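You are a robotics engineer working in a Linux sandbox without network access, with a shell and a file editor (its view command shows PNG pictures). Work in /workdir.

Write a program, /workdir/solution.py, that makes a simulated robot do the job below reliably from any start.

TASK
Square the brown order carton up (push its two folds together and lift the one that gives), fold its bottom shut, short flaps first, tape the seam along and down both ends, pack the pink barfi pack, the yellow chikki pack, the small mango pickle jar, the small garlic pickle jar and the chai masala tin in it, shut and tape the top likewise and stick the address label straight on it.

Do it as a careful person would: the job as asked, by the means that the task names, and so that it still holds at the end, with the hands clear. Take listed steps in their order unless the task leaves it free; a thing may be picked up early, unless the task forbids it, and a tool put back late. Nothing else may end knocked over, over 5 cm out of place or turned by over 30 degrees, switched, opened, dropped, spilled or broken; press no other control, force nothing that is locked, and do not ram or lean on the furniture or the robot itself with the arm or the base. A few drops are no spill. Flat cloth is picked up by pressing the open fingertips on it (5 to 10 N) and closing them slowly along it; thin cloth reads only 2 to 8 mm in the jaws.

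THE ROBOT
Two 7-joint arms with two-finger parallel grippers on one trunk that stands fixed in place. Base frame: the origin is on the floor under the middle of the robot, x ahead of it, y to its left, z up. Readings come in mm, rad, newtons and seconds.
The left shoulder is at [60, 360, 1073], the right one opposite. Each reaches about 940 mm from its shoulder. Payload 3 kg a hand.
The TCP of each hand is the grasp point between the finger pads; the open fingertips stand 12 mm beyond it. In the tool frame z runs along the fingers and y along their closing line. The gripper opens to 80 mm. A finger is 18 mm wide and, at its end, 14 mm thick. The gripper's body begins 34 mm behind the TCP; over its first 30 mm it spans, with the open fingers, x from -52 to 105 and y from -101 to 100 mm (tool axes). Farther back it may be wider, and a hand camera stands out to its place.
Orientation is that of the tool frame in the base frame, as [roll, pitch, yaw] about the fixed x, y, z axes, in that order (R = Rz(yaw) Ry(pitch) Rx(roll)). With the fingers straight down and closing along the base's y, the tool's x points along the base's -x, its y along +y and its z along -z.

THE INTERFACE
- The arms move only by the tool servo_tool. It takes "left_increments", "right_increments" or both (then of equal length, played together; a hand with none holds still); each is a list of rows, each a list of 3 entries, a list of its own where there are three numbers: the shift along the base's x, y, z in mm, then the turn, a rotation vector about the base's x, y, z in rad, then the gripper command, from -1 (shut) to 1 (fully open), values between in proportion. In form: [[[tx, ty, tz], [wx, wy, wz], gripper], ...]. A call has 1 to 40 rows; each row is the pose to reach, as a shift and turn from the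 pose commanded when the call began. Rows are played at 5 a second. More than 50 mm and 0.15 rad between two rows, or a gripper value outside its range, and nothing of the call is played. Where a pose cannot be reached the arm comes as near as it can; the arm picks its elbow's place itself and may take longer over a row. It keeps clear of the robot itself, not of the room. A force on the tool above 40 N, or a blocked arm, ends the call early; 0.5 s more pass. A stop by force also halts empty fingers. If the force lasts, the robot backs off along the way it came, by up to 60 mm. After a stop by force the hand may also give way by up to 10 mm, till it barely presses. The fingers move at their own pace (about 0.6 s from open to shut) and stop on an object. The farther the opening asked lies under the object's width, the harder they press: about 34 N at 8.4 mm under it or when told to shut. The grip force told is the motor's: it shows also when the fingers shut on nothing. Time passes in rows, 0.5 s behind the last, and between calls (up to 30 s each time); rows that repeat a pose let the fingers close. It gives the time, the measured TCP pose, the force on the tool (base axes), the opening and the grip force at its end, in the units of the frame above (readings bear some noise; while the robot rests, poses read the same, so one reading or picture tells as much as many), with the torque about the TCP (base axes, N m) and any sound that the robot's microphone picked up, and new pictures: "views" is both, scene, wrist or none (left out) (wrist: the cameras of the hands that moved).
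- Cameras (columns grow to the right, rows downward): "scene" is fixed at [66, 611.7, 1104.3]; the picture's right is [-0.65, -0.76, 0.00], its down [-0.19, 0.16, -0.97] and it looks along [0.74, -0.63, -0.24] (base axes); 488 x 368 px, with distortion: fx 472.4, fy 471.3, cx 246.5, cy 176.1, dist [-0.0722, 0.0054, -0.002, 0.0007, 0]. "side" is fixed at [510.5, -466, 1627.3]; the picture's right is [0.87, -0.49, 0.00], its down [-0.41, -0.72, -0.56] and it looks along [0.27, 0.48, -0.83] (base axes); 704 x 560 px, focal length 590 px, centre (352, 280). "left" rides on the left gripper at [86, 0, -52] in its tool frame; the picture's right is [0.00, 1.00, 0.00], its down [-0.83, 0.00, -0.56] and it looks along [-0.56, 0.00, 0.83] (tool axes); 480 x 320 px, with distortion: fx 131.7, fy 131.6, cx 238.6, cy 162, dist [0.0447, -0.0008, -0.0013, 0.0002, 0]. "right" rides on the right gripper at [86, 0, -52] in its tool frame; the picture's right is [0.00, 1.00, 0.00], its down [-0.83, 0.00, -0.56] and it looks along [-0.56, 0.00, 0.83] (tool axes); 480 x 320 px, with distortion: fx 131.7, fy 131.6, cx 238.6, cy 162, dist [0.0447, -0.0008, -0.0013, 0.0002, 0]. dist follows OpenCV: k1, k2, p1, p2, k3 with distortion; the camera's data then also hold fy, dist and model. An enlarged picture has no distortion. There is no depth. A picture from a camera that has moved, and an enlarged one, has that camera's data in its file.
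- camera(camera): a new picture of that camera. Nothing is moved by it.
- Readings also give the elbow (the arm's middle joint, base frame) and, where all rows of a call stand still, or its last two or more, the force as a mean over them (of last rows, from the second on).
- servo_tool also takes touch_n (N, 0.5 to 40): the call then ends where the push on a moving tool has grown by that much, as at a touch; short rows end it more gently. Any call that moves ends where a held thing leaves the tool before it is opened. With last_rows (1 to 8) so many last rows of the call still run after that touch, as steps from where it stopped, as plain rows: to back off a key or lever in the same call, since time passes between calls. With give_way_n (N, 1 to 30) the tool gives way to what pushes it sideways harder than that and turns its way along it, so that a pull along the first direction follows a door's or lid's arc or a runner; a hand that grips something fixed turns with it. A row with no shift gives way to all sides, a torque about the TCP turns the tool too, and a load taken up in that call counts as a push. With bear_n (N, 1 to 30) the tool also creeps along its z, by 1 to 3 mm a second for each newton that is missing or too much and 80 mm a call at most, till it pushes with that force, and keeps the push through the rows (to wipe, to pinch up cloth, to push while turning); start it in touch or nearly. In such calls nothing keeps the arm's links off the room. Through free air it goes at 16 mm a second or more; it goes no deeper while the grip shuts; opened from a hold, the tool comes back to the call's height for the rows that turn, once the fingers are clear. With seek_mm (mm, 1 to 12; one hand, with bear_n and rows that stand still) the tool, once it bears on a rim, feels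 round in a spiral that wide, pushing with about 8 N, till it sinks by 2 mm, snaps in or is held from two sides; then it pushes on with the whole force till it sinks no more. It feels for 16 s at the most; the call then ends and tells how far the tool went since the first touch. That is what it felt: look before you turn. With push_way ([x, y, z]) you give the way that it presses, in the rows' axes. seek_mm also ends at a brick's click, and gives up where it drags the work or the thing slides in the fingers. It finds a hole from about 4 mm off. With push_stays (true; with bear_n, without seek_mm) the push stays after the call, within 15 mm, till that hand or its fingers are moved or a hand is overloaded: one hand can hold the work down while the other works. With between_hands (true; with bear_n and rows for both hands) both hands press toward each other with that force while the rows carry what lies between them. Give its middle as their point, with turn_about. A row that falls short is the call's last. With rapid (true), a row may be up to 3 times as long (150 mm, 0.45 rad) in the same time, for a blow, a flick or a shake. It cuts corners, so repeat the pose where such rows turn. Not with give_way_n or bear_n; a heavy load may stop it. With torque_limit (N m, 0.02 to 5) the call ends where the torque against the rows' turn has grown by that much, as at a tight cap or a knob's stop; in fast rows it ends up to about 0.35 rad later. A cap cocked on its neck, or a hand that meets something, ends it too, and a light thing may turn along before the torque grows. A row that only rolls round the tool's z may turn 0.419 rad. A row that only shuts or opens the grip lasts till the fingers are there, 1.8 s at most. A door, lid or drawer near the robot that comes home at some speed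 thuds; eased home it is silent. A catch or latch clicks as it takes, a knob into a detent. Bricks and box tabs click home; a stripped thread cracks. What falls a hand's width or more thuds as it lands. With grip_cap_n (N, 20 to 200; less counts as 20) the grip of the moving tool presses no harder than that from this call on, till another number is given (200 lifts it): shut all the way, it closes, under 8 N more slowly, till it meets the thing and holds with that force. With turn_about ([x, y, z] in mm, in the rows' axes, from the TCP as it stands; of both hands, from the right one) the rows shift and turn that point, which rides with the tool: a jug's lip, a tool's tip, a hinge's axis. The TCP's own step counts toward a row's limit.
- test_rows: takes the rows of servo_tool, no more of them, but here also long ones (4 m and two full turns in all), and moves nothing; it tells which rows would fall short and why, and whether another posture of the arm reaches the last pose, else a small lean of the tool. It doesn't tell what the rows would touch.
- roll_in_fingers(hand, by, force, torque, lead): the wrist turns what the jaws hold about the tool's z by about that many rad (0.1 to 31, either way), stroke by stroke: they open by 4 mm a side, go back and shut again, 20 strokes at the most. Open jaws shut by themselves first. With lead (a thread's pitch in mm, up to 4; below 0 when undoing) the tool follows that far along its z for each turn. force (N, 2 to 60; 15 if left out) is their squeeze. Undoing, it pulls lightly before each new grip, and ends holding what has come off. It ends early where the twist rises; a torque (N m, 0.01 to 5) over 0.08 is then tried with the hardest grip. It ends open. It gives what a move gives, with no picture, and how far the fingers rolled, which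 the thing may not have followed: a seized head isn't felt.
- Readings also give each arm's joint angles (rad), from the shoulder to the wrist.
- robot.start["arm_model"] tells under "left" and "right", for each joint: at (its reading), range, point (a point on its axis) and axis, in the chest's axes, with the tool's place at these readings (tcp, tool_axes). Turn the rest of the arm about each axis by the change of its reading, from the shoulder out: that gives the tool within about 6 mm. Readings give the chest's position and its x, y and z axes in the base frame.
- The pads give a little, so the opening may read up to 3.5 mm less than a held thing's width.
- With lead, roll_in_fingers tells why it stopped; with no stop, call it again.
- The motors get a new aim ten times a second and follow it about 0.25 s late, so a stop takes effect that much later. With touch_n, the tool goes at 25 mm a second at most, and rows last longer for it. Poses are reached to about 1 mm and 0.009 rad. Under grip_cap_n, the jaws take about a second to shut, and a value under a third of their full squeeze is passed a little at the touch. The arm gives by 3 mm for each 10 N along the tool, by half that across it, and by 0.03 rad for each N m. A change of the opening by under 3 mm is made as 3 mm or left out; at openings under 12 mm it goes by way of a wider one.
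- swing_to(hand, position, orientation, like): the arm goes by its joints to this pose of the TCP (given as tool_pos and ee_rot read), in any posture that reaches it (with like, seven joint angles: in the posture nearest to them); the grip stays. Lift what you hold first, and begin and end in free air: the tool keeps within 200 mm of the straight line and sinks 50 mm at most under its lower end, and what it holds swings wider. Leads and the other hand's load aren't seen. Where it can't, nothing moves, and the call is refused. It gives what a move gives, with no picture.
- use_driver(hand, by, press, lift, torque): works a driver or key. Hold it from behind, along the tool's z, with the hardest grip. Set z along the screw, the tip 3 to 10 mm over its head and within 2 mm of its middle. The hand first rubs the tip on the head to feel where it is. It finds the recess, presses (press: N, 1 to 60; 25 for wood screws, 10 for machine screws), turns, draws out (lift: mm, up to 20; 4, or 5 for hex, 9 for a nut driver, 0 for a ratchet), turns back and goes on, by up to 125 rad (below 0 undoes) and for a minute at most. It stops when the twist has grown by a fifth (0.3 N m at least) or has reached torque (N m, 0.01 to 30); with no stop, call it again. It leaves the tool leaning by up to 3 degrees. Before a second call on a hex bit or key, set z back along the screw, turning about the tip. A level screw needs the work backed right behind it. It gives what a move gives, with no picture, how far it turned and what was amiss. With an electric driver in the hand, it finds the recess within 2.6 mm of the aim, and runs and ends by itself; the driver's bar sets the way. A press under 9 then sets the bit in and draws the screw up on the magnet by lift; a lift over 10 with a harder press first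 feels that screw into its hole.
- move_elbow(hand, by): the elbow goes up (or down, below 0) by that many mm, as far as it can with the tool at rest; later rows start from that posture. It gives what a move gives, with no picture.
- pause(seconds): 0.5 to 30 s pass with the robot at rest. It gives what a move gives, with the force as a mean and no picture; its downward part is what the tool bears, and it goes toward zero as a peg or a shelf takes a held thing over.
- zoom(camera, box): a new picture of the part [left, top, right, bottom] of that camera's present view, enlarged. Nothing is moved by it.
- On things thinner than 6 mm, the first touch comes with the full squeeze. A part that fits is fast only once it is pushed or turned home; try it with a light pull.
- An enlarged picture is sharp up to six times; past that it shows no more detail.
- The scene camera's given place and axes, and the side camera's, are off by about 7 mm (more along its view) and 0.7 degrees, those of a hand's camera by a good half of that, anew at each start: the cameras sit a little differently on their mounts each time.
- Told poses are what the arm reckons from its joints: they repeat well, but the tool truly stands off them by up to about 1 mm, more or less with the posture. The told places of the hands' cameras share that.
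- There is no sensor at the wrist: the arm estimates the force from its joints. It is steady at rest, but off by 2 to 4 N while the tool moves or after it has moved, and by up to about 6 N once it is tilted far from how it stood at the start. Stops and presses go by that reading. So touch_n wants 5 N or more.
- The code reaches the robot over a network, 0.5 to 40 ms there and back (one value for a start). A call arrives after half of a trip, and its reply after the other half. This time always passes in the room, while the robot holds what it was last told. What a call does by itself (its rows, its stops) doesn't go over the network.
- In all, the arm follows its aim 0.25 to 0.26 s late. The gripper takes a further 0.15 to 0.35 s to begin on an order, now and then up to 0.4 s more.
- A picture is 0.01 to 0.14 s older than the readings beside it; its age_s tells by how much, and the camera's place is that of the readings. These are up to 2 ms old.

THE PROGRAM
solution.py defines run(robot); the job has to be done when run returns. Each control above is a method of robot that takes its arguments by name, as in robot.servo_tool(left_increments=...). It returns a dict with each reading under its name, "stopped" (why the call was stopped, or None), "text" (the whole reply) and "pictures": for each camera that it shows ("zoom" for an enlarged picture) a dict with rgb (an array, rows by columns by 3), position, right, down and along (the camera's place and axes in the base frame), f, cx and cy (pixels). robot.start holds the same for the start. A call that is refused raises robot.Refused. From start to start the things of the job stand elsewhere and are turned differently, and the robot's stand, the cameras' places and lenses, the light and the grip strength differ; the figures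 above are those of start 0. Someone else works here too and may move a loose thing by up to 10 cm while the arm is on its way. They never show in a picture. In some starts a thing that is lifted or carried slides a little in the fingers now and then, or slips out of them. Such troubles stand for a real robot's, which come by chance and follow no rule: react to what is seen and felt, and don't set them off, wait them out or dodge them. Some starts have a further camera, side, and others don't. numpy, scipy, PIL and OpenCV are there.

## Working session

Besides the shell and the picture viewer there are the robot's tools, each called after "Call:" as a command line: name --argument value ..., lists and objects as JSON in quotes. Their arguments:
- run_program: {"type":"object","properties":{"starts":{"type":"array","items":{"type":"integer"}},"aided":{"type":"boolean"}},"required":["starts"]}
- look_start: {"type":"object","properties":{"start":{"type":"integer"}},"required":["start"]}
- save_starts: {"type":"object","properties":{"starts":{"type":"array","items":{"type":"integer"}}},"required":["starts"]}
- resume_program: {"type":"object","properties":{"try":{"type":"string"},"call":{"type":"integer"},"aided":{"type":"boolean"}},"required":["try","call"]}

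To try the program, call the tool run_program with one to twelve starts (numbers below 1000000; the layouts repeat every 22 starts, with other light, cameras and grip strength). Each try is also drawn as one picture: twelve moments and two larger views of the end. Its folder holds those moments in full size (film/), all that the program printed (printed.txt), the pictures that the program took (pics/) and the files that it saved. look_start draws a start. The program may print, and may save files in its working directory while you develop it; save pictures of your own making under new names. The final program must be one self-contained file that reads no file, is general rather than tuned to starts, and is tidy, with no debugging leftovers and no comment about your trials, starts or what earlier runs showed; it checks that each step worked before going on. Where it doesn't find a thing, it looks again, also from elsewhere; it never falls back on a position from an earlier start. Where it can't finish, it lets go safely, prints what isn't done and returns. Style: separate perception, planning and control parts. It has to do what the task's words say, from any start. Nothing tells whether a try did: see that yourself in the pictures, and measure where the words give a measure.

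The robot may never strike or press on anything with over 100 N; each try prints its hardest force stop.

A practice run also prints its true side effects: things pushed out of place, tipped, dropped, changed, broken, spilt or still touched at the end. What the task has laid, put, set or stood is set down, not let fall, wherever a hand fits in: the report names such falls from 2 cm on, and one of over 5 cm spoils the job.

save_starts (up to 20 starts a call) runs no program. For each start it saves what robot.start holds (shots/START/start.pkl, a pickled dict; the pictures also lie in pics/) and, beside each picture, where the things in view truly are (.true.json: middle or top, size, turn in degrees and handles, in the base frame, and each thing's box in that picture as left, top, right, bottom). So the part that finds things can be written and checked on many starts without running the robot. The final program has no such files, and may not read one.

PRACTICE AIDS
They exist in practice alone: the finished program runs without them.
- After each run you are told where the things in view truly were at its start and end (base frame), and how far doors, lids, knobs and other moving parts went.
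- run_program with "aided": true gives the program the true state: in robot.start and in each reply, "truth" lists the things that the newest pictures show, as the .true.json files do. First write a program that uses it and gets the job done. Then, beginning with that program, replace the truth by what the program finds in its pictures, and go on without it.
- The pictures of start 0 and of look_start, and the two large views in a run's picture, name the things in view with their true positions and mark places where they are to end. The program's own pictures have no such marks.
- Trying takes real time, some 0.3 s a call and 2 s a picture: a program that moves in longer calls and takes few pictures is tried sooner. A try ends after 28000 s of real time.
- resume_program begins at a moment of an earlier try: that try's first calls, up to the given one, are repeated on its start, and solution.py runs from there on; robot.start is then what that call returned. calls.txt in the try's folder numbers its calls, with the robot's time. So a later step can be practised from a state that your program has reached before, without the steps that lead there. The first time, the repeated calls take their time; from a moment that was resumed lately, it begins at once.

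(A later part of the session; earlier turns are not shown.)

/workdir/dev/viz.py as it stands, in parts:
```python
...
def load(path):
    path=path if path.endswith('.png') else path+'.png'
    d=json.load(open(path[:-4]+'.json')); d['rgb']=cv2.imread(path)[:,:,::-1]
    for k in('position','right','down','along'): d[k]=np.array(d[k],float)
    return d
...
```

View /tmp/a.png

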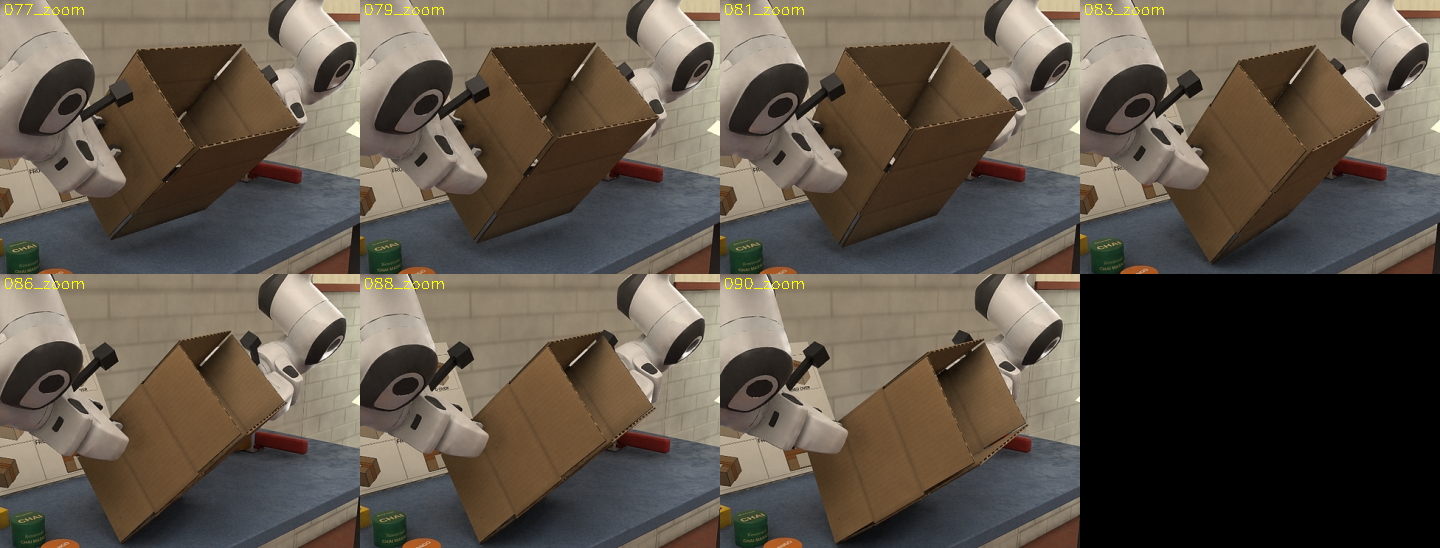

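```bash
cd /workdir; ls; ls dev runs; cat dev/base.py dev/lib.py dev/sq.py dev/mk.sh
```

```text
dev
pics
runs
shots
solution.py
start0
dev:
base.py
e1.py
e2.py
e3.py
e4.py
e5.py
e6.py
e7.py
e8.py
e9.py
g1.py
g2.py
kin.py
lib.py
mk.sh
mont.py
sq.py
t1.py
t2.py
viz.py

runs:
002_start0
003_start0
004_start0
005_start0
006_start0
007_start0
008_start0
009_start0
010_start0
011_start0
012_start0
013_start0
014_start0
015_start0
016_start0
017_start0
018_start0
019_start0
020_start0
021_start0
022_start0
023_start0
024_start0
025_start0
026_start0
027_start0
028_start0
029_start0
import numpy as np, cv2, json, pickle, time
from scipy.spatial.transform import Rotation as Rot
X,Y,Z=np.eye(3)
def unit(v):
    v=np.asarray(v,float); return v/np.linalg.norm(v)
def rot(axis,deg): return Rot.from_rotvec(unit(axis)*np.radians(deg)).as_matrix()
def frame(z,y=None,x=None):
    z=unit(z)
    if y is not None:
        x=unit(np.cross(y,z))
    else:
        x=unit(np.asarray(x,float)-z*np.dot(x,z))
    return np.column_stack([x,np.cross(z,x),z])
def rv(R): return Rot.from_matrix(R).as_rotvec()
DOWN=frame(-Z,y=Y)
def V(*a): return np.array(a,float)
np.set_printoptions(precision=1,suppress=True,linewidth=200)
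class Bot:
    def __init__(s,robot):
        s.r=robot; s.last=robot.start; s.cmd={}; s.g={}; s.n=0
        for h in('left','right'):
            s.sync(h); w=s.last[h+'_width']
            s.g[h]=-1. if s.last[h+'_grasp_force']>5 else w/40-1
        s.v={}; s.pics=robot.start.get('pictures')
        if RESUME: s.n,s.cmd,s.g,s.v,s.pics=pickle.loads(RESUME)
        s.pics={c:{**p,'rgb':p['rgb'][:,:,:0]} for c,p in s.pics.items()}
    def save(s):
        with open('state.pk','ab') as f: pickle.dump((s.n,s.cmd,s.g,s.v,s.pics),f)
    def pos(s,h): return np.array(s.last[h+'_tool_pos'],float)
    def R(s,h): return Rot.from_euler('xyz',s.last[h+'_ee_rot']).as_matrix()
    def F(s,h): return np.array(s.last[h+'_force'],float)
    def sync(s,h): s.cmd[h]=(s.pos(h),s.R(h))
    def go(s,left=None,right=None,step=30,turn=.12,hold=0,quiet=False,**kw):
        """left/right: list of (p,R,g); None entries keep"""
        W={h:([w] if isinstance(w,tuple) else w) for h,w in(('left',left),('right',right)) if w is not None}
        n=len(next(iter(W.values())))
        cur={h:(*s.cmd[h],s.g[h]) for h in W}; rows={h:[] for h in W}
        for i in range(n):
            nx={}
            for h in W:
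                w=tuple(W[h][i])+(None,None)
                nx[h]=tuple(cur[h][k] if w[k] is None else (np.array(w[k],float) if k<2 else w[k]) for k in range(3))
            m=max(1,*[int(np.ceil(max(np.linalg.norm(nx[h][0]-cur[h][0])/step,np.linalg.norm(rv(nx[h][1]@cur[h][1].T))/turn)-1e-6)) for h in W])
            for h in W:
                d=rv(nx[h][1]@cur[h][1].T)
                for k in range(1,m+1):
                    rows[h].append((cur[h][0]+(nx[h][0]-cur[h][0])*k/m,Rot.from_rotvec(d*k/m).as_matrix()@cur[h][1],nx[h][2]))
            cur=nx
        for h in W: rows[h]+=[rows[h][-1]]*hold
        N=len(next(iter(rows.values()))); views=kw.pop('views',None)
        for a in range(0,N,40):
            args={h+'_increments':[[(p-s.cmd[h][0]).tolist(),rv(R@s.cmd[h][1].T).tolist(),float(g)] for p,R,g in rows[h][a:a+40]] for h in W}
            if views and a+40>=N: args['views']=views
            s.last=s.r.servo_tool(**args,**kw); s.n+=1
            for h in W:
                p,R,g=rows[h][a:a+40][-1]; s.cmd[h]=(p,R); s.g[h]=g
            extra=[l for l in s.last['text'].split('\n') if not l.startswith(('time_s','left_','right_','chest','stopped in')) and 'joints allow' not in l]
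            if not quiet or s.last['stopped']:
                print(f"#{s.n} t={s.last['time_s']:.0f}",*[f"{h[0]} {s.pos(h)} e{s.pos(h)-s.cmd[h][0]} a{np.degrees(np.linalg.norm(rv(s.R(h)@s.cmd[h][1].T))):.1f} F{s.F(h)} w{s.last[h+'_width']}" for h in W],(s.last['stopped'] or '')[:90],' '.join(extra)[:300])
            if s.last['stopped'] or 'bear_n' in kw or 'give_way_n' in kw:
                for h in W: s.sync(h)
            s.save()
            if s.last['stopped']: break
        return s.last
    def grip(s,h,g,**kw): return s.go(**{h:(None,None,g)},hold=3,**kw)
    def swing(s,h,p,R,like=None):
        kw={} if like is None else dict(like=list(map(float,like)))
        s.last=s.r.swing_to(hand=h,position=list(map(float,p)),orientation=Rot.from_matrix(R).as_euler('xyz').tolist(),**kw); s.n+=1
        s.sync(h); s.save(); print(f'#{s.n} swing',h,s.pos(h),np.round(s.last[h+'_joint angles'],2).tolist(),s.last['stopped'])
    def cam(s,c):
        r=s.r.camera(camera=c); s.n+=1; s.truth=r.get('truth'); return r['pictures'][c]
    def zoom(s,c,box):
        r=s.r.zoom(camera=c,box=[int(b) for b in box]); s.n+=1; s.truth=r.get('truth'); return r['pictures']['zoom']
    def zoom_at(s,c,p,size,pic=None):
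        pic=pic or s.pics[c]
        d=np.array(p)-pic['position']; z=d@pic['along']; u=pic['cx']+pic['f']*(d@pic['right'])/z; v=pic['cy']+pic['f']*(d@pic['down'])/z
        H,W=pic['rgb'].shape[:2]; a=min(size*pic['f']/z/2,W/2); b=a*H/W
        u=np.clip(u,a,W-a); v=np.clip(v,b,H-b)
        return s.zoom(c,[u-a,v-b,u+a,v+b])
    def tell(s,*keys):
        T=s.truth; T=T['things'] if isinstance(T,dict) else T
        o=[]
        for t in T or []:
            n=t['name'].replace('brown order carton','C')
            if keys and not any(k in n for k in keys): continue
            if 'now' in t: o.append(f"{n[2:]}={t['now']:.1f}")
            else: o.append(f"{n} {t.get('centre',t.get('top'))} yaw{t.get('yaw')} tilt{t.get('tilt')}")
        print('   T:','; '.join(o))
        return {t['name']:t for t in T or []}
TZ=740.
def clamp_pose(h,c,M,half,tau,off=V(0,0,0)):
    """M: rotation of the grip frame (x=-camera side, y=squeeze axis to left)"""
    s=1 if h=='left' else -1; t=np.radians(tau)
    R=frame(-s*Y*np.cos(t)+X*np.sin(t),x=-X)
    return (c+M@(off+s*Y*(half+12*np.cos(t)+9*abs(np.sin(t)))),M@R)
def both(f): return dict(left=f('left'),right=f('right'))
def show(b,c,size=600,cam='scene',*k):
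    b.zoom_at(cam,c,size); T=b.truth; T=T['things'] if isinstance(T,dict) else T
    o=[]
    for t in T:
        n=t['name'].replace('brown order carton','C')
        if n=='C': o.append(f"C{t['centre']} yaw{t['yaw']} tilt{t['tilt']}")
        elif n=='C inside': o.append(f"in{t['top']} yaw{t['yaw']}")
        elif 'now' in t and abs(t['now'])>1.5: o.append(f"{''.join(w[0] if i!=1 else w[:2] for i,w in enumerate(n[2:].split()))}={t['now']:.0f}")
        elif any(x in n for x in k): o.append(f"{n} {t.get('centre')} yaw{t.get('yaw')} tilt{t.get('tilt')}")
    print('   T:',' '.join(o)); return {t['name']:t for t in T}
C=rot(Z,-1); O=V(667,40,740); SH=-110
P=lambda x,y,z: O+C@V(x,y,z)
RL=C@rot(Z,-90)@DOWN; RR=C@rot(Z,90)@DOWN
def st(th,sh,dz=3):
    t=np.radians(th); I=lambda xs,ys: np.interp(th,xs,ys)
    pre=I([2,10,20,35,90],[14,11,5,1.5,1]); tl=I([40,65],[0,14])
    hov=np.radians(I([2,12,30,65,80],[0,0,1.8,1.8,0]))
    Q=lambda y,z: V(0,120+sh+(y*np.cos(hov)+z*np.sin(hov)),z*np.cos(hov)-y*np.sin(hov))
    corner=Q(-240-170*np.cos(t)-3.5*np.sin(t),3.5+170*np.sin(t))+V(0,0,dz)
    Rl=rot(X,-tl)@rot(Z,-90)@DOWN
    tip=Rl@V(-9,0,12); z=2+18*np.sin(np.radians(tl))-tip[2]+I([72,85],[0,6]); blk=Rl@V(-52,0,-44)
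    y=max(120+I([2,45],[-1.5,2.5])-tip[1],120+3.5/np.sin(t+hov)-(z+blk[2]-3.5)/np.tan(t+hov)-blk[1])
    return (P(0,sh+y-pre,z),C@Rl),(P(*(corner+V(0,-9+pre,0))),RR)
#!/bin/bash
# mk.sh file [run call]
cd /workdir/dev; python3 - "$@" <<'P'
import sys,pickle,glob
st=None
if len(sys.argv)>2:
    d=glob.glob(f'/workdir/runs/{sys.argv[2]}*')[0]; f=open(glob.glob(d+'/**/state.pk',recursive=True)[0],'rb'); n=int(sys.argv[3])
    while True:
        try: x=pickle.load(f)
        except EOFError: break
        if x[0]<=n: st=x
    print(d,'state of call',st[0]); st=pickle.dumps((n,)+st[1:])
open('../solution.py','w').write(f'RESUME={st!r}\n'+open('base.py').read()+''.join(open(x).read() for x in sys.argv[1].split(',')))
P
```

```bash
cd /workdir; cat dev/e2.py dev/e7.py dev/e8.py dev/e9.py dev/g2.py; cat dev/mont.py; cat dev/kin.py
```

```text
def run(robot):
    import os; print(os.getcwd(),os.path.exists('/workdir/dev/base.py'))
    b=Bot(robot)
    C=rot(Z,-1); O=V(666,41,740)
    P=lambda x,y,z: O+C@V(x,y,z)
    RL=C@rot(Z,-90)@DOWN; RR=C@rot(Z,90)@DOWN
    gl=.2
    b.go(left=(P(0,136,120),RL,gl),right=(P(0,-315,120),RR,gl),quiet=True)
    b.go(left=(P(0,136,14),),right=(P(0,-315,14),),step=15,hold=2,quiet=True)
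    b.go(left=(P(0,129,14),),right=(P(0,-301,14),),step=3,hold=2,quiet=True)
    for k in (13,16,18,20,22):
        b.go(left=(P(0,129-k,14),),right=(P(0,-301+k,14),),step=1,hold=3)
        b.zoom_at('scene',P(0,-60,60),600); b.tell('right wall')
        if b.last['stopped']: break
def run(robot):
    b=Bot(robot)
    C=rot(Z,-1); O=V(667,40,740); SH=-110
    P=lambda x,y,z: O+C@V(x,y,z)
    RL=C@rot(Z,-90)@DOWN; RR=C@rot(Z,90)@DOWN
    def look(*k): b.zoom_at('scene',P(0,-100,90),600); T=b.tell('right wall',*k); print('     ',T.get('brown order carton right wall',{}).get('pivot'))
    def st(th,sh):
        t=np.radians(th); I=lambda xs,ys: np.interp(th,xs,ys)
        pre=I([2,10,20,35,90],[14,11,5,1.5,1]); tl=I([40,65],[0,14])
        hov=np.radians(I([2,12,30,65,80],[0,0,1.8,1.8,0]))
        Q=lambda y,z: V(0,120+sh+(y*np.cos(hov)+z*np.sin(hov)),z*np.cos(hov)-y*np.sin(hov))
        corner=Q(-240-170*np.cos(t)-3.5*np.sin(t),3.5+170*np.sin(t))+V(0,0,I([2,30,78,88],[4.5,3,3,-30]))
        Rl=rot(X,-tl)@rot(Z,-90)@DOWN
        tip=Rl@V(-9,0,12); z=2+18*np.sin(np.radians(tl))-tip[2]+I([72,85],[0,6]); blk=Rl@V(-52,0,-44)
        y=max(120+I([2,45],[-1.5,2.5])-tip[1],120+3.5/np.sin(t+hov)-(z+blk[2]-3.5)/np.tan(t+hov)-blk[1])
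        return (P(0,sh+y-pre,z),C@Rl),(P(*(corner+V(0,-9+pre,0))),RR)
    for ths,sh in(((5,10,15,20),0),((25,30,35,40),0),((40,),SH),((45,50,55,60),SH),((65,70,75,78),SH),((80,83,86,88,90),SH)):
        S=[st(t,sh) for t in ths]
        b.go(left=[s[0] for s in S],right=[s[1] for s in S],step=8,hold=2); look()
        if b.last['stopped']: return
    for k in range(5):
        if b.F('right')[2]>10: break
        b.go(right=(b.cmd['right'][0]-V(0,0,3),),step=3,hold=2)
    l0=b.cmd['left'][0]
    b.go(left=[(l0+V(0,15,8),),(l0+V(0,30,80),),(l0+V(-150,150,280),)],step=25,quiet=True); look()
    def ov(th,r):
        t=np.radians(th); return (P(0,SH-120-r*np.cos(t)-3.5*np.sin(t)-9,3.5+r*np.sin(t)-3.5*np.cos(t)+12),)
    print(b.cmd['right'][0],ov(92,124))
    rr=lambda th: np.interp(th,[92,135],[122,108])
    b.go(right=[ov(t,rr(t)) for t in(96,100,105,110,120,130,140,150,160)],step=8,hold=2); look()
    if b.last['stopped']: return
    b.go(right=[ov(t,108) for t in(150,140,130,120,110,100,90,80,70,60)],step=8,hold=2); look()
def run(robot):
    b=Bot(robot)
    def look(*k): b.zoom_at('scene',P(0,-100,90),600); T=b.tell('right wall',*k); print('     ',T.get('brown order carton right wall',{}).get('pivot'))
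    Rr=rot(X,7)@rot(Z,90)@DOWN
    def rt(th,d):
        t=np.radians(th); r=170-d
        return (P(*(V(0,SH+2-120-r*np.cos(t)-3.5*np.sin(t),3.5+r*np.sin(t))-Rr@V(-9,0,12))),C@Rr)
    b.go(left=[st(t,SH)[0] for t in(83,90)],right=[rt(83,12),rt(90,14)],step=6,hold=2); look()
    b.go(right=rt(90,45),step=6,hold=2)
    b.go(right=rt(90,62),step=3,touch_n=9); b.go(right=(b.cmd['right'][0]-V(0,0,2),),hold=2)
    l0=b.cmd['left'][0]
    def top(th,pre):
        t=np.radians(th); return (P(0,SH+75-170*np.cos(t),7+(170-pre)*np.sin(t)+12),RL,.2)
    b.go(left=[(l0+V(0,15,8),),(l0+V(0,30,80),),(l0+V(0,30,200),RL),top(90,-15)],step=25,quiet=True); look()
    b.go(left=top(90,3),step=4,hold=2)
    r0=b.cmd['right'][0]
    b.go(right=[(r0+V(0,-10,10),),(r0+V(0,-100,60),)],step=20); look()
    pre=lambda th: np.interp(th,[90,115,135],[3,3,1])
    for mx,n in((160,0),(160,1),(168,1)):
        b.go(left=[top(t,pre(t)) for t in(95,100,110,120,130,140,150,mx)],step=12,hold=2); look()
        if b.last['stopped']: return
        for k in range(n): robot.pause(seconds=30); b.n+=1
        b.go(left=[top(t,pre(t)) for t in(150,140,130,120,110,100,90)]+[top(90,-15)],step=12,hold=4); look()
        T=b.tell('right wall'); th=T['brown order carton right wall']['now']
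        if th<75: break
        b.go(left=[top(th,-15),top(th,3),top((th+90)/2,3)],step=6,quiet=True)
def run(robot):
    b=Bot(robot)
    C=rot(Z,-1); c=V(661,-125,828.5); off=V(0,0,32); g=0
    for a in(45,50,55,60,65,70,75):
        p=V(680,-50,925)+(a-45)/30*V(10,10,-10)
        b.go(**both(lambda h:[clamp_pose(h,p,C@rot(Y,a),120,20,off)]),step=15,turn=.1,hold=5); T=show(b,p)
        print(np.round(b.last['left_joint angles'],2).tolist(),np.round(b.last['right_joint angles'],2).tolist())
def gun(c,t,e,n=Z):
    t=unit(t); hd=np.cos(np.radians(e))*t+np.sin(np.radians(e))*n
    R=frame(np.cross(t,n),x=hd); return (np.array(c,float)-R@V(-190,-33,-2),R)
def run(robot):
    b=Bot(robot)
    def look(c):
        b.zoom_at('scene',c+V(0,0,30),330); b.tell('gun'); print('    ',b.last['right_wrist_torque'],b.last['right_width'],b.last['right_grasp_force'])
    b.go(left=(V(600,100,800),DOWN,0),quiet=True)
    b.go(left=(V(600,100,745),),step=5,touch_n=15)
    c=V(780,-180,850)
    b.go(right=[(V(700,-300,1000),),gun(c,-X,75)],hold=2); look(c)
    c=V(780,-180,775); b.go(right=gun(c,-X,75),hold=2,step=15); 
    for z in (768,764,761,758):
        c=V(780,-180,z); b.go(right=gun(c,-X,75),hold=2,step=2)
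    look(c)
    for x in (760,720,660):
        c=V(x,-180,758); b.go(right=gun(c,-X,75),hold=0,step=8); look(c)
    for d in (10,30,60):
        c=V(660,-180,758+d); b.go(right=gun(c,-X,75),hold=2,step=5); look(c)
import sys,glob,cv2,numpy as np
# usage: mont.py run cols width pattern/indices
run=sorted(glob.glob('/workdir/runs/*'))[-1] if sys.argv[1]=='-' else glob.glob(f'/workdir/runs/{sys.argv[1]}*')[0]
cols=int(sys.argv[2]); W=int(sys.argv[3])
fs=sorted(f for f in glob.glob(run+'/pics/*.png') if not f.split('/')[-1].startswith('000'))
if len(sys.argv)>4:
    a=sys.argv[4]
    if a.startswith('film'): 
        fs=sorted(glob.glob(run+'/film/*.*g')); 
        if len(sys.argv)>5: fs=[fs[int(i)] for i in sys.argv[5].split(',')]
    elif ':' in a: fs=eval(f'fs[{a}]')
    elif a[0].isalpha(): fs=[f for f in fs if a in f.split('/')[-1]]
    else: fs=[fs[int(i)] for i in a.split(',')]
ims=[]
for f in fs:
    im=cv2.imread(f); im=cv2.resize(im,(W,int(W*im.shape[0]/im.shape[1])),interpolation=cv2.INTER_AREA if W<im.shape[1] else cv2.INTER_CUBIC)
    cv2.putText(im,f.split('/')[-1][:-4],(3,14),0,.5,(0,255,255),1); ims.append(im)
rows=[]
for i in range(0,len(ims),cols):
    r=ims[i:i+cols]; H=max(x.shape[0] for x in r)
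    r=[np.pad(x,((0,H-x.shape[0]),(0,0),(0,0))) for x in r]+[np.zeros((H,W,3),np.uint8)]*(cols-len(r))
    rows.append(np.hstack(r))
cv2.imwrite('/tmp/a.png',np.vstack(rows)); print(run,len(fs))
RESUME=None
exec(open('/workdir/dev/base.py').read())
_S=pickle.load(open('/workdir/shots/0/start.pkl','rb'))
def _rod(a,t):
    K=np.array([[0,-a[2],a[1]],[a[2],0,-a[0]],[-a[1],a[0],0]]); return np.eye(3)+np.sin(t)*K+(1-np.cos(t))*K@K
class Arm:
    def __init__(s,h):
        m=_S['arm_model'][h]; s.h=h; c=V(0,0,1073)
        s.at=np.array(m['at']); s.lim=np.array(m['range']); s.pt=np.array(m['point'])+c; s.ax=np.array([unit(a) for a in m['axis']])
        s.tcp=np.array(m['tcp'])+c; s.R0=np.array(m['tool_axes']).T; u,_,v=np.linalg.svd(s.R0); s.R0=u@v
    def fk(s,q):
        R=np.eye(3); t=np.zeros(3); P=[];A=[]
        for i in range(7):
            p=R@s.pt[i]+t; a=R@s.ax[i]; P.append(p); A.append(a)
            M=_rod(a,q[i]-s.at[i]); R=M@R; t=M@(t-p)+p
        return R@s.tcp+t,R@s.R0,np.array(P),np.array(A)
    def ik(s,p,R,q,n=40,pull=0.):
        q=np.array(q,float); mid=s.lim.mean(1); half=(s.lim[:,1]-s.lim[:,0])/2
        for it in range(n):
            t,M,P,A=s.fk(q); e=np.r_[(p-t)/300,rv(R@M.T)]
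            if np.linalg.norm(e)<1e-4 and (it>0 or not pull): break
            J=np.vstack([np.cross(A,t-P).T/300,A.T]); x=(q-mid)/half
            w=1/(1+(np.abs(x)>.8)*30*(np.abs(x)-.8)**1*5); Jw=J*w
            G=Jw.T@np.linalg.inv(Jw@J.T+1e-4*np.eye(6)); d=G@e
            if pull and it<n-6: d+=(np.eye(7)-np.linalg.pinv(J)@J)@(-pull*x**5)
            d*=min(1,.3/np.abs(d).max()); q=np.clip(q+d,s.lim[:,0],s.lim[:,1])
        t,M,_,_=s.fk(q); return q,np.linalg.norm(np.r_[p-t,300*rv(R@M.T)])
    def margin(s,q): return np.minimum(q-s.lim[:,0],s.lim[:,1]-q)
    def sols(s,p,R,n=30,seed=0):
        rg=np.random.default_rng(seed); o=[]
        for k in range(n):
            q,e=s.ik(p,R,s.at if k==0 else rg.uniform(s.lim[:,0],s.lim[:,1])*V(.5,.7,.6,1,1,1,1),60)
            if e<1: o.append(q)
        return o
    def spheres(s,q,w=0):
        t,M,P,A=s.fk(q); S=[]
        def seg(a,b,r,n):
            for k in np.linspace(0,1,n): S.append((*(a+(b-a)*k),r))
        sg=-1 if s.h=='left' else 1; W=P[4]; f=unit(A[4]*np.sign(A[4]@(W-P[3]))); c=sg*A[5]
        seg(P[0],P[2],65,5); seg(P[3]-A[3]*50,P[3]+A[3]*50,62,3); seg(W-f*384,W-f*240,60,3)
        seg(W-f*220+c*45,W-f*130+c*80,42,3); seg(W-f*100+c*82,W+c*78,42,4); seg(W+c*40,W-c*5,48,2)
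        z=M[:,2]; seg(W,t-z*210,46,3); seg(t-z*265,t-z*150,45,4)
        return np.array(S),hand_pts(w)@M.T+t
def _box(x,y,h,d=12):
    g=[np.linspace(a,b,max(2,int(np.ceil((b-a)/d))+1)) for a,b in(x,y,h)]
    G=np.array(np.meshgrid(*g,indexing='ij')).reshape(3,-1).T
    k=np.zeros(len(G),bool)
    for i,(a,b) in enumerate((x,y,h)): k|=(G[:,i]==a)|(G[:,i]==b)
    return G[k]*V(1,1,-1)
_H=np.vstack([_box((-19,19),(-100,100),(34,108)),_box((-52,-29),(-17,17),(44,80)),[(x,y,-h) for x,h in((100,51),(113,70),(93,84),(80,64),(60,78),(40,88)) for y in(-12,12)],_box((-20,20),(-88,-40),(112,150),20),_box((-6,6),(44,103),(108,126),20),
   [(44*np.cos(a),44*np.sin(a),-h) for a in np.arange(16)*np.pi/8 for h in(110,130,150)]])
def finger_pts(w):
    return np.array([(x,s*(w/2+y),-h) for s in(-1,1) for x in(-9,9) for y,h in((0,-12),(14,-12),(0,6),(14,6),(20,15),(26,25),(26,34))],float)
def hand_pts(w): return np.vstack([finger_pts(w),_H])
ARM={h:Arm(h) for h in('left','right')}
def boxdist(pts,c,R,half):
    d=np.abs((pts[:,:3]-c)@R)-half
    o=np.linalg.norm(np.maximum(d,0),axis=1)+np.minimum(d.max(1),0)
    return o-(pts[:,3] if pts.shape[1]>3 else 0)
TABLE=(V(950,0,690),np.eye(3),V(402,700,50))
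def track(h,q,way,step=25,turn=.12,pull=.02):
    a=ARM[h]; p0,R0,_,_=a.fk(q); Q=[]; worst=0
    for p,R in way:
        d=rv(R@R0.T); m=max(1,int(np.ceil(max(np.linalg.norm(p-p0)/step,np.linalg.norm(d)/turn))))
        for k in range(1,m+1):
            q,e=a.ik(p0+(p-p0)*k/m,Rot.from_rotvec(d*k/m).as_matrix()@R0,q,15,pull); worst=max(worst,e); Q.append(q)
        p0,R0=p,R
    return np.array(Q),worst
```

```bash
cd /workdir; ls runs/029_start0 runs/029_start0/film; cat runs/029_start0/printed.txt | cut -c1-260 | tail -30; python3 - <<'P'
import json,glob
T=json.load(open(sorted(glob.glob('/workdir/shots/0/pics/*scene*.true.json'))[0]))
T=T['things'] if isinstance(T,dict) else T
for t in T: print({k:v for k,v in t.items() if k!='box'})
P
python3 dev/mont.py 029 3 500
```

```text
runs/029_start0:
calls.txt
film
film.png
pics
printed.txt
solution.py
state.pk

runs/029_start0/film:
00_141s.png
01_141s.png
02_149s.png
03_149s.png
04_149s.png
05_159s.png
06_159s.png
07_167s.png
08_167s.png
09_167s.png
10_171s.png
11_171s.png
#54 t=160 l [706.5  89.  946.7] e[ 1.5  5.1 -0.9] a0.8 F[ 1.1  7.3 -5.2] w40.0 r [ 699.4 -187.1  947.3] e[-0.9 -2.4 -0.3] a0.3 F[-1.1 -8.1 -1. ] w40.0  
   T: C[621.0, -48.0, 861.0] yaw-91.0 tilt44 in[650.0, -48.0, 954.0] yaw-91.0 rwa=90 lwa=90 bwa=90
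[-0.26, 0.64, 0.55, 1.85, 1.53, 0.86, -0.09] [-0.17, 0.52, 0.22, 1.94, 1.57, 1.11, -0.11]
#56 t=162 l [710.2  90.2 943.5] e[ 1.7  4.6 -0.4] a0.8 F[ 2.3  5.9 -5.7] w40.0 r [ 702.9 -185.5  943.5] e[-0.9 -2.4 -0.4] a0.4 F[-0.6 -6.9 -2. ] w40.0  
   T: C[618.0, -46.0, 865.0] yaw-91.0 tilt50 in[655.0, -47.0, 955.0] yaw-91.0 rwa=90 lwa=90 bwa=90
[-0.25, 0.65, 0.53, 1.83, 1.48, 0.87, 0.03] [-0.16, 0.54, 0.21, 1.91, 1.53, 1.11, 0.0]
#58 t=164 l [713.8  91.9 938.9] e[ 1.9  4.7 -1.1] a0.5 F[ 2.2  6.2 -4. ] w40.0 r [ 706.8 -183.9  939.4] e[-0.4 -2.4 -0.6] a0.2 F[-1.9 -7.8 -2.8] w40.0  
   T: C[615.0, -45.0, 868.0] yaw-91.0 tilt54 in[660.0, -45.0, 955.0] yaw-91.0 rwa=90 lwa=90 bwa=90
[-0.24, 0.67, 0.51, 1.8, 1.43, 0.88, 0.14] [-0.15, 0.56, 0.2, 1.88, 1.5, 1.11, 0.1]
#60 t=166 l [716.3  91.1 935.6] e[ 1.2  2.2 -0.4] a0.8 F[ 2.4  4.1 -5.4] w40.0 r [ 710.  -180.6  935.3] e[-0.4 -0.8 -0.7] a0.1 F[-1.6 -4.9 -2.1] w40.0  
   T: C[596.0, -42.0, 853.0] yaw-79.0 tilt52 in[635.0, -30.0, 941.0] yaw-79.0 rwa=78 lwa=78 bwa=102
[-0.22, 0.68, 0.49, 1.77, 1.38, 0.89, 0.26] [-0.14, 0.58, 0.2, 1.85, 1.46, 1.12, 0.22]
#62 t=167 l [719.5  92.  931.4] e[ 1.5  1.5 -0.5] a0.7 F[ 2.1  1.8 -4.2] w40.0 r [ 712.5 -177.9  931.8] e[-0.8  0.3 -0.1] a0.1 F[-0.7 -4.5 -3.9] w40.0  
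   T: C[607.0, -31.0, 839.0] yaw-69.0 tilt47 in[638.0, -19.0, 931.0] yaw-69.0 rwa=70 lwa=70 bwa=110
[-0.21, 0.7, 0.47, 1.74, 1.33, 0.92, 0.38] [-0.13, 0.6, 0.19, 1.82, 1.42, 1.13, 0.32]
#64 t=169 l [721.6  94.  927. ] e[ 0.9  1.9 -0.6] a0.4 F[ 2.5  1.3 -5.2] w40.0 r [ 715.1 -175.9  927.5] e[-1.   0.6 -0.1] a0.3 F[ 0.6 -3.4 -2.1] w40.0  
   T: C[600.0, -26.0, 835.0] yaw-71.0 tilt44 in[627.0, -17.0, 928.0] yaw-71.0 rwa=69 lwa=69 bwa=111
[-0.2, 0.72, 0.45, 1.71, 1.3, 0.94, 0.49] [-0.12, 0.63, 0.18, 1.79, 1.39, 1.14, 0.43]
#66 t=171 l [724.1  95.6 923.2] e[ 0.9  1.8 -0.1] a0.5 F[ 2.6  3.1 -2.3] w40.0 r [ 717.5 -174.9  923.3] e[-1.1 -0.   0. ] a0.1 F[ 0.6 -4.  -2.5] w40.0  
   T: C[588.0, -18.0, 823.0] yaw-73.0 tilt38 in[605.0, -12.0, 919.0] yaw-73.0 rwa=68 lwa=68 bwa=112
[-0.18, 0.74, 0.44, 1.68, 1.25, 0.97, 0.6] [-0.11, 0.65, 0.18, 1.76, 1.36, 1.16, 0.52]
{'name': 'brown order carton', 'centre': [666.0, 41.0, 742.0], 'size': [240.0, 101.0, 4.0], 'yaw': -91.0, 'tilt': 0, 'foot_top_z': [740.0, 743.0]}
{'name': 'pink barfi pack', 'centre': [820.0, 323.0, 758.0], 'size': [100.0, 55.0, 36.0], 'yaw': 4.0, 'tilt': 0, 'foot_top_z': [740.0, 776.0]}
{'name': 'brown order carton inside', 'top': [622.0, 42.0, 828.0], 'size': [228.0, 158.0], 'yaw': -91.0}
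{'name': 'yellow chikki pack', 'centre': [874.0, 240.0, 755.0], 'size': [90.0, 50.0, 30.0], 'yaw': 12.0, 'tilt': 0, 'foot_top_z': [740.0, 770.0]}
{'name': 'small mango pickle jar', 'centre': [638.0, 236.0, 761.0], 'size': [54.0, 54.0, 43.0], 'yaw': -77.0, 'tilt': 0, 'foot_top_z': [740.0, 783.0]}
{'name': 'small garlic pickle jar', 'centre': [715.0, 328.0, 761.0], 'size': [54.0, 54.0, 43.0], 'yaw': -95.0, 'tilt': 0, 'foot_top_z': [740.0, 783.0]}
{'name': 'chai masala tin', 'centre': [759.0, 214.0, 761.0], 'size': [54.0, 54.0, 42.0], 'yaw': -94.0, 'tilt': 0, 'foot_top_z': [740.0, 782.0]}
{'name': 'address label', 'centre': [885.0, -272.0, 815.0], 'size': [76.0, 114.0, 0.0], 'yaw': -120.0, 'tilt': 0, 'foot_top_z': [814.0, 816.0]}
{'name': 'brown order carton back bottom flap', 'centre': [569.0, -127.0, 752.0], 'handles': [[533.0, -165.0, 752.0]], 'moves': 'turns', 'axis': [-0.02, -1.0, 0.0], 'pivot': [612.0, -128.0, 752.0], 'now': 0.0, 'shut_open': [90.0, 0.0]}
{'name': 'brown order carton right bottom flap', 'centre': [572.0, -162.0, 745.0], 'handles': [[538.0, -134.0, 744.0]], 'moves': 'turns', 'axis': [0.02, 1.0, -0.03], 'pivot': [615.0, -163.0, 745.0], 'now': -0.0, 'shut_open': [90.0, 0.0]}
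{'name': 'brown order carton back wall', 'centre': [663.0, -129.0, 752.0], 'moves': 'turns', 'axis': [-1.0, 0.02, 0.0], 'pivot': [660.0, -249.0, 750.0], 'now': 178.0, 'shut_open': [90.0, 0.0]}
{'name': 'brown order carton front bottom flap', 'centre': [573.0, 43.0, 742.0], 'handles': [[539.0, 83.0, 742.0]], 'moves': 'turns', 'axis': [0.02, 1.0, 0.0], 'pivot': [616.0, 42.0, 742.0], 'now': 0.0, 'shut_open': [90.0, 0.0]}
{'name': 'brown order carton right wall', 'centre': [662.0, -164.0, 745.0], 'moves': 'turns', 'axis': [-1.0, 0.02, 0.0], 'pivot': [664.0, -79.0, 743.0], 'now': 2.0, 'shut_open': [90.0, 0.0]}
{'name': 'brown order carton left bottom flap', 'centre': [577.0, 78.0, 749.0], 'handles': [[542.0, 51.0, 750.0]], 'moves': 'turns', 'axis': [-0.02, -1.0, 0.03], 'pivot': [620.0, 77.0, 749.0], 'now': 0.0, 'shut_open': [90.0, 0.0]}
{'name': 'brown order carton left wall', 'centre': [667.0, 76.0, 749.0], 'moves': 'turns', 'axis': [-1.0, 0.02, 0.0], 'pivot': [665.0, -9.0, 750.0], 'now': 2.0, 'shut_open': [90.0, 0.0]}
{'name': 'brown order carton back top flap', 'centre': [757.0, -131.0, 752.0], 'handles': [[791.0, -132.0, 752.0]], 'moves': 'turns', 'axis': [0.02, 1.0, 0.0], 'pivot': [713.0, -130.0, 752.0], 'now': 0.0, 'shut_open': [90.0, 0.0]}
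/workdir/runs/029_start0 7
```

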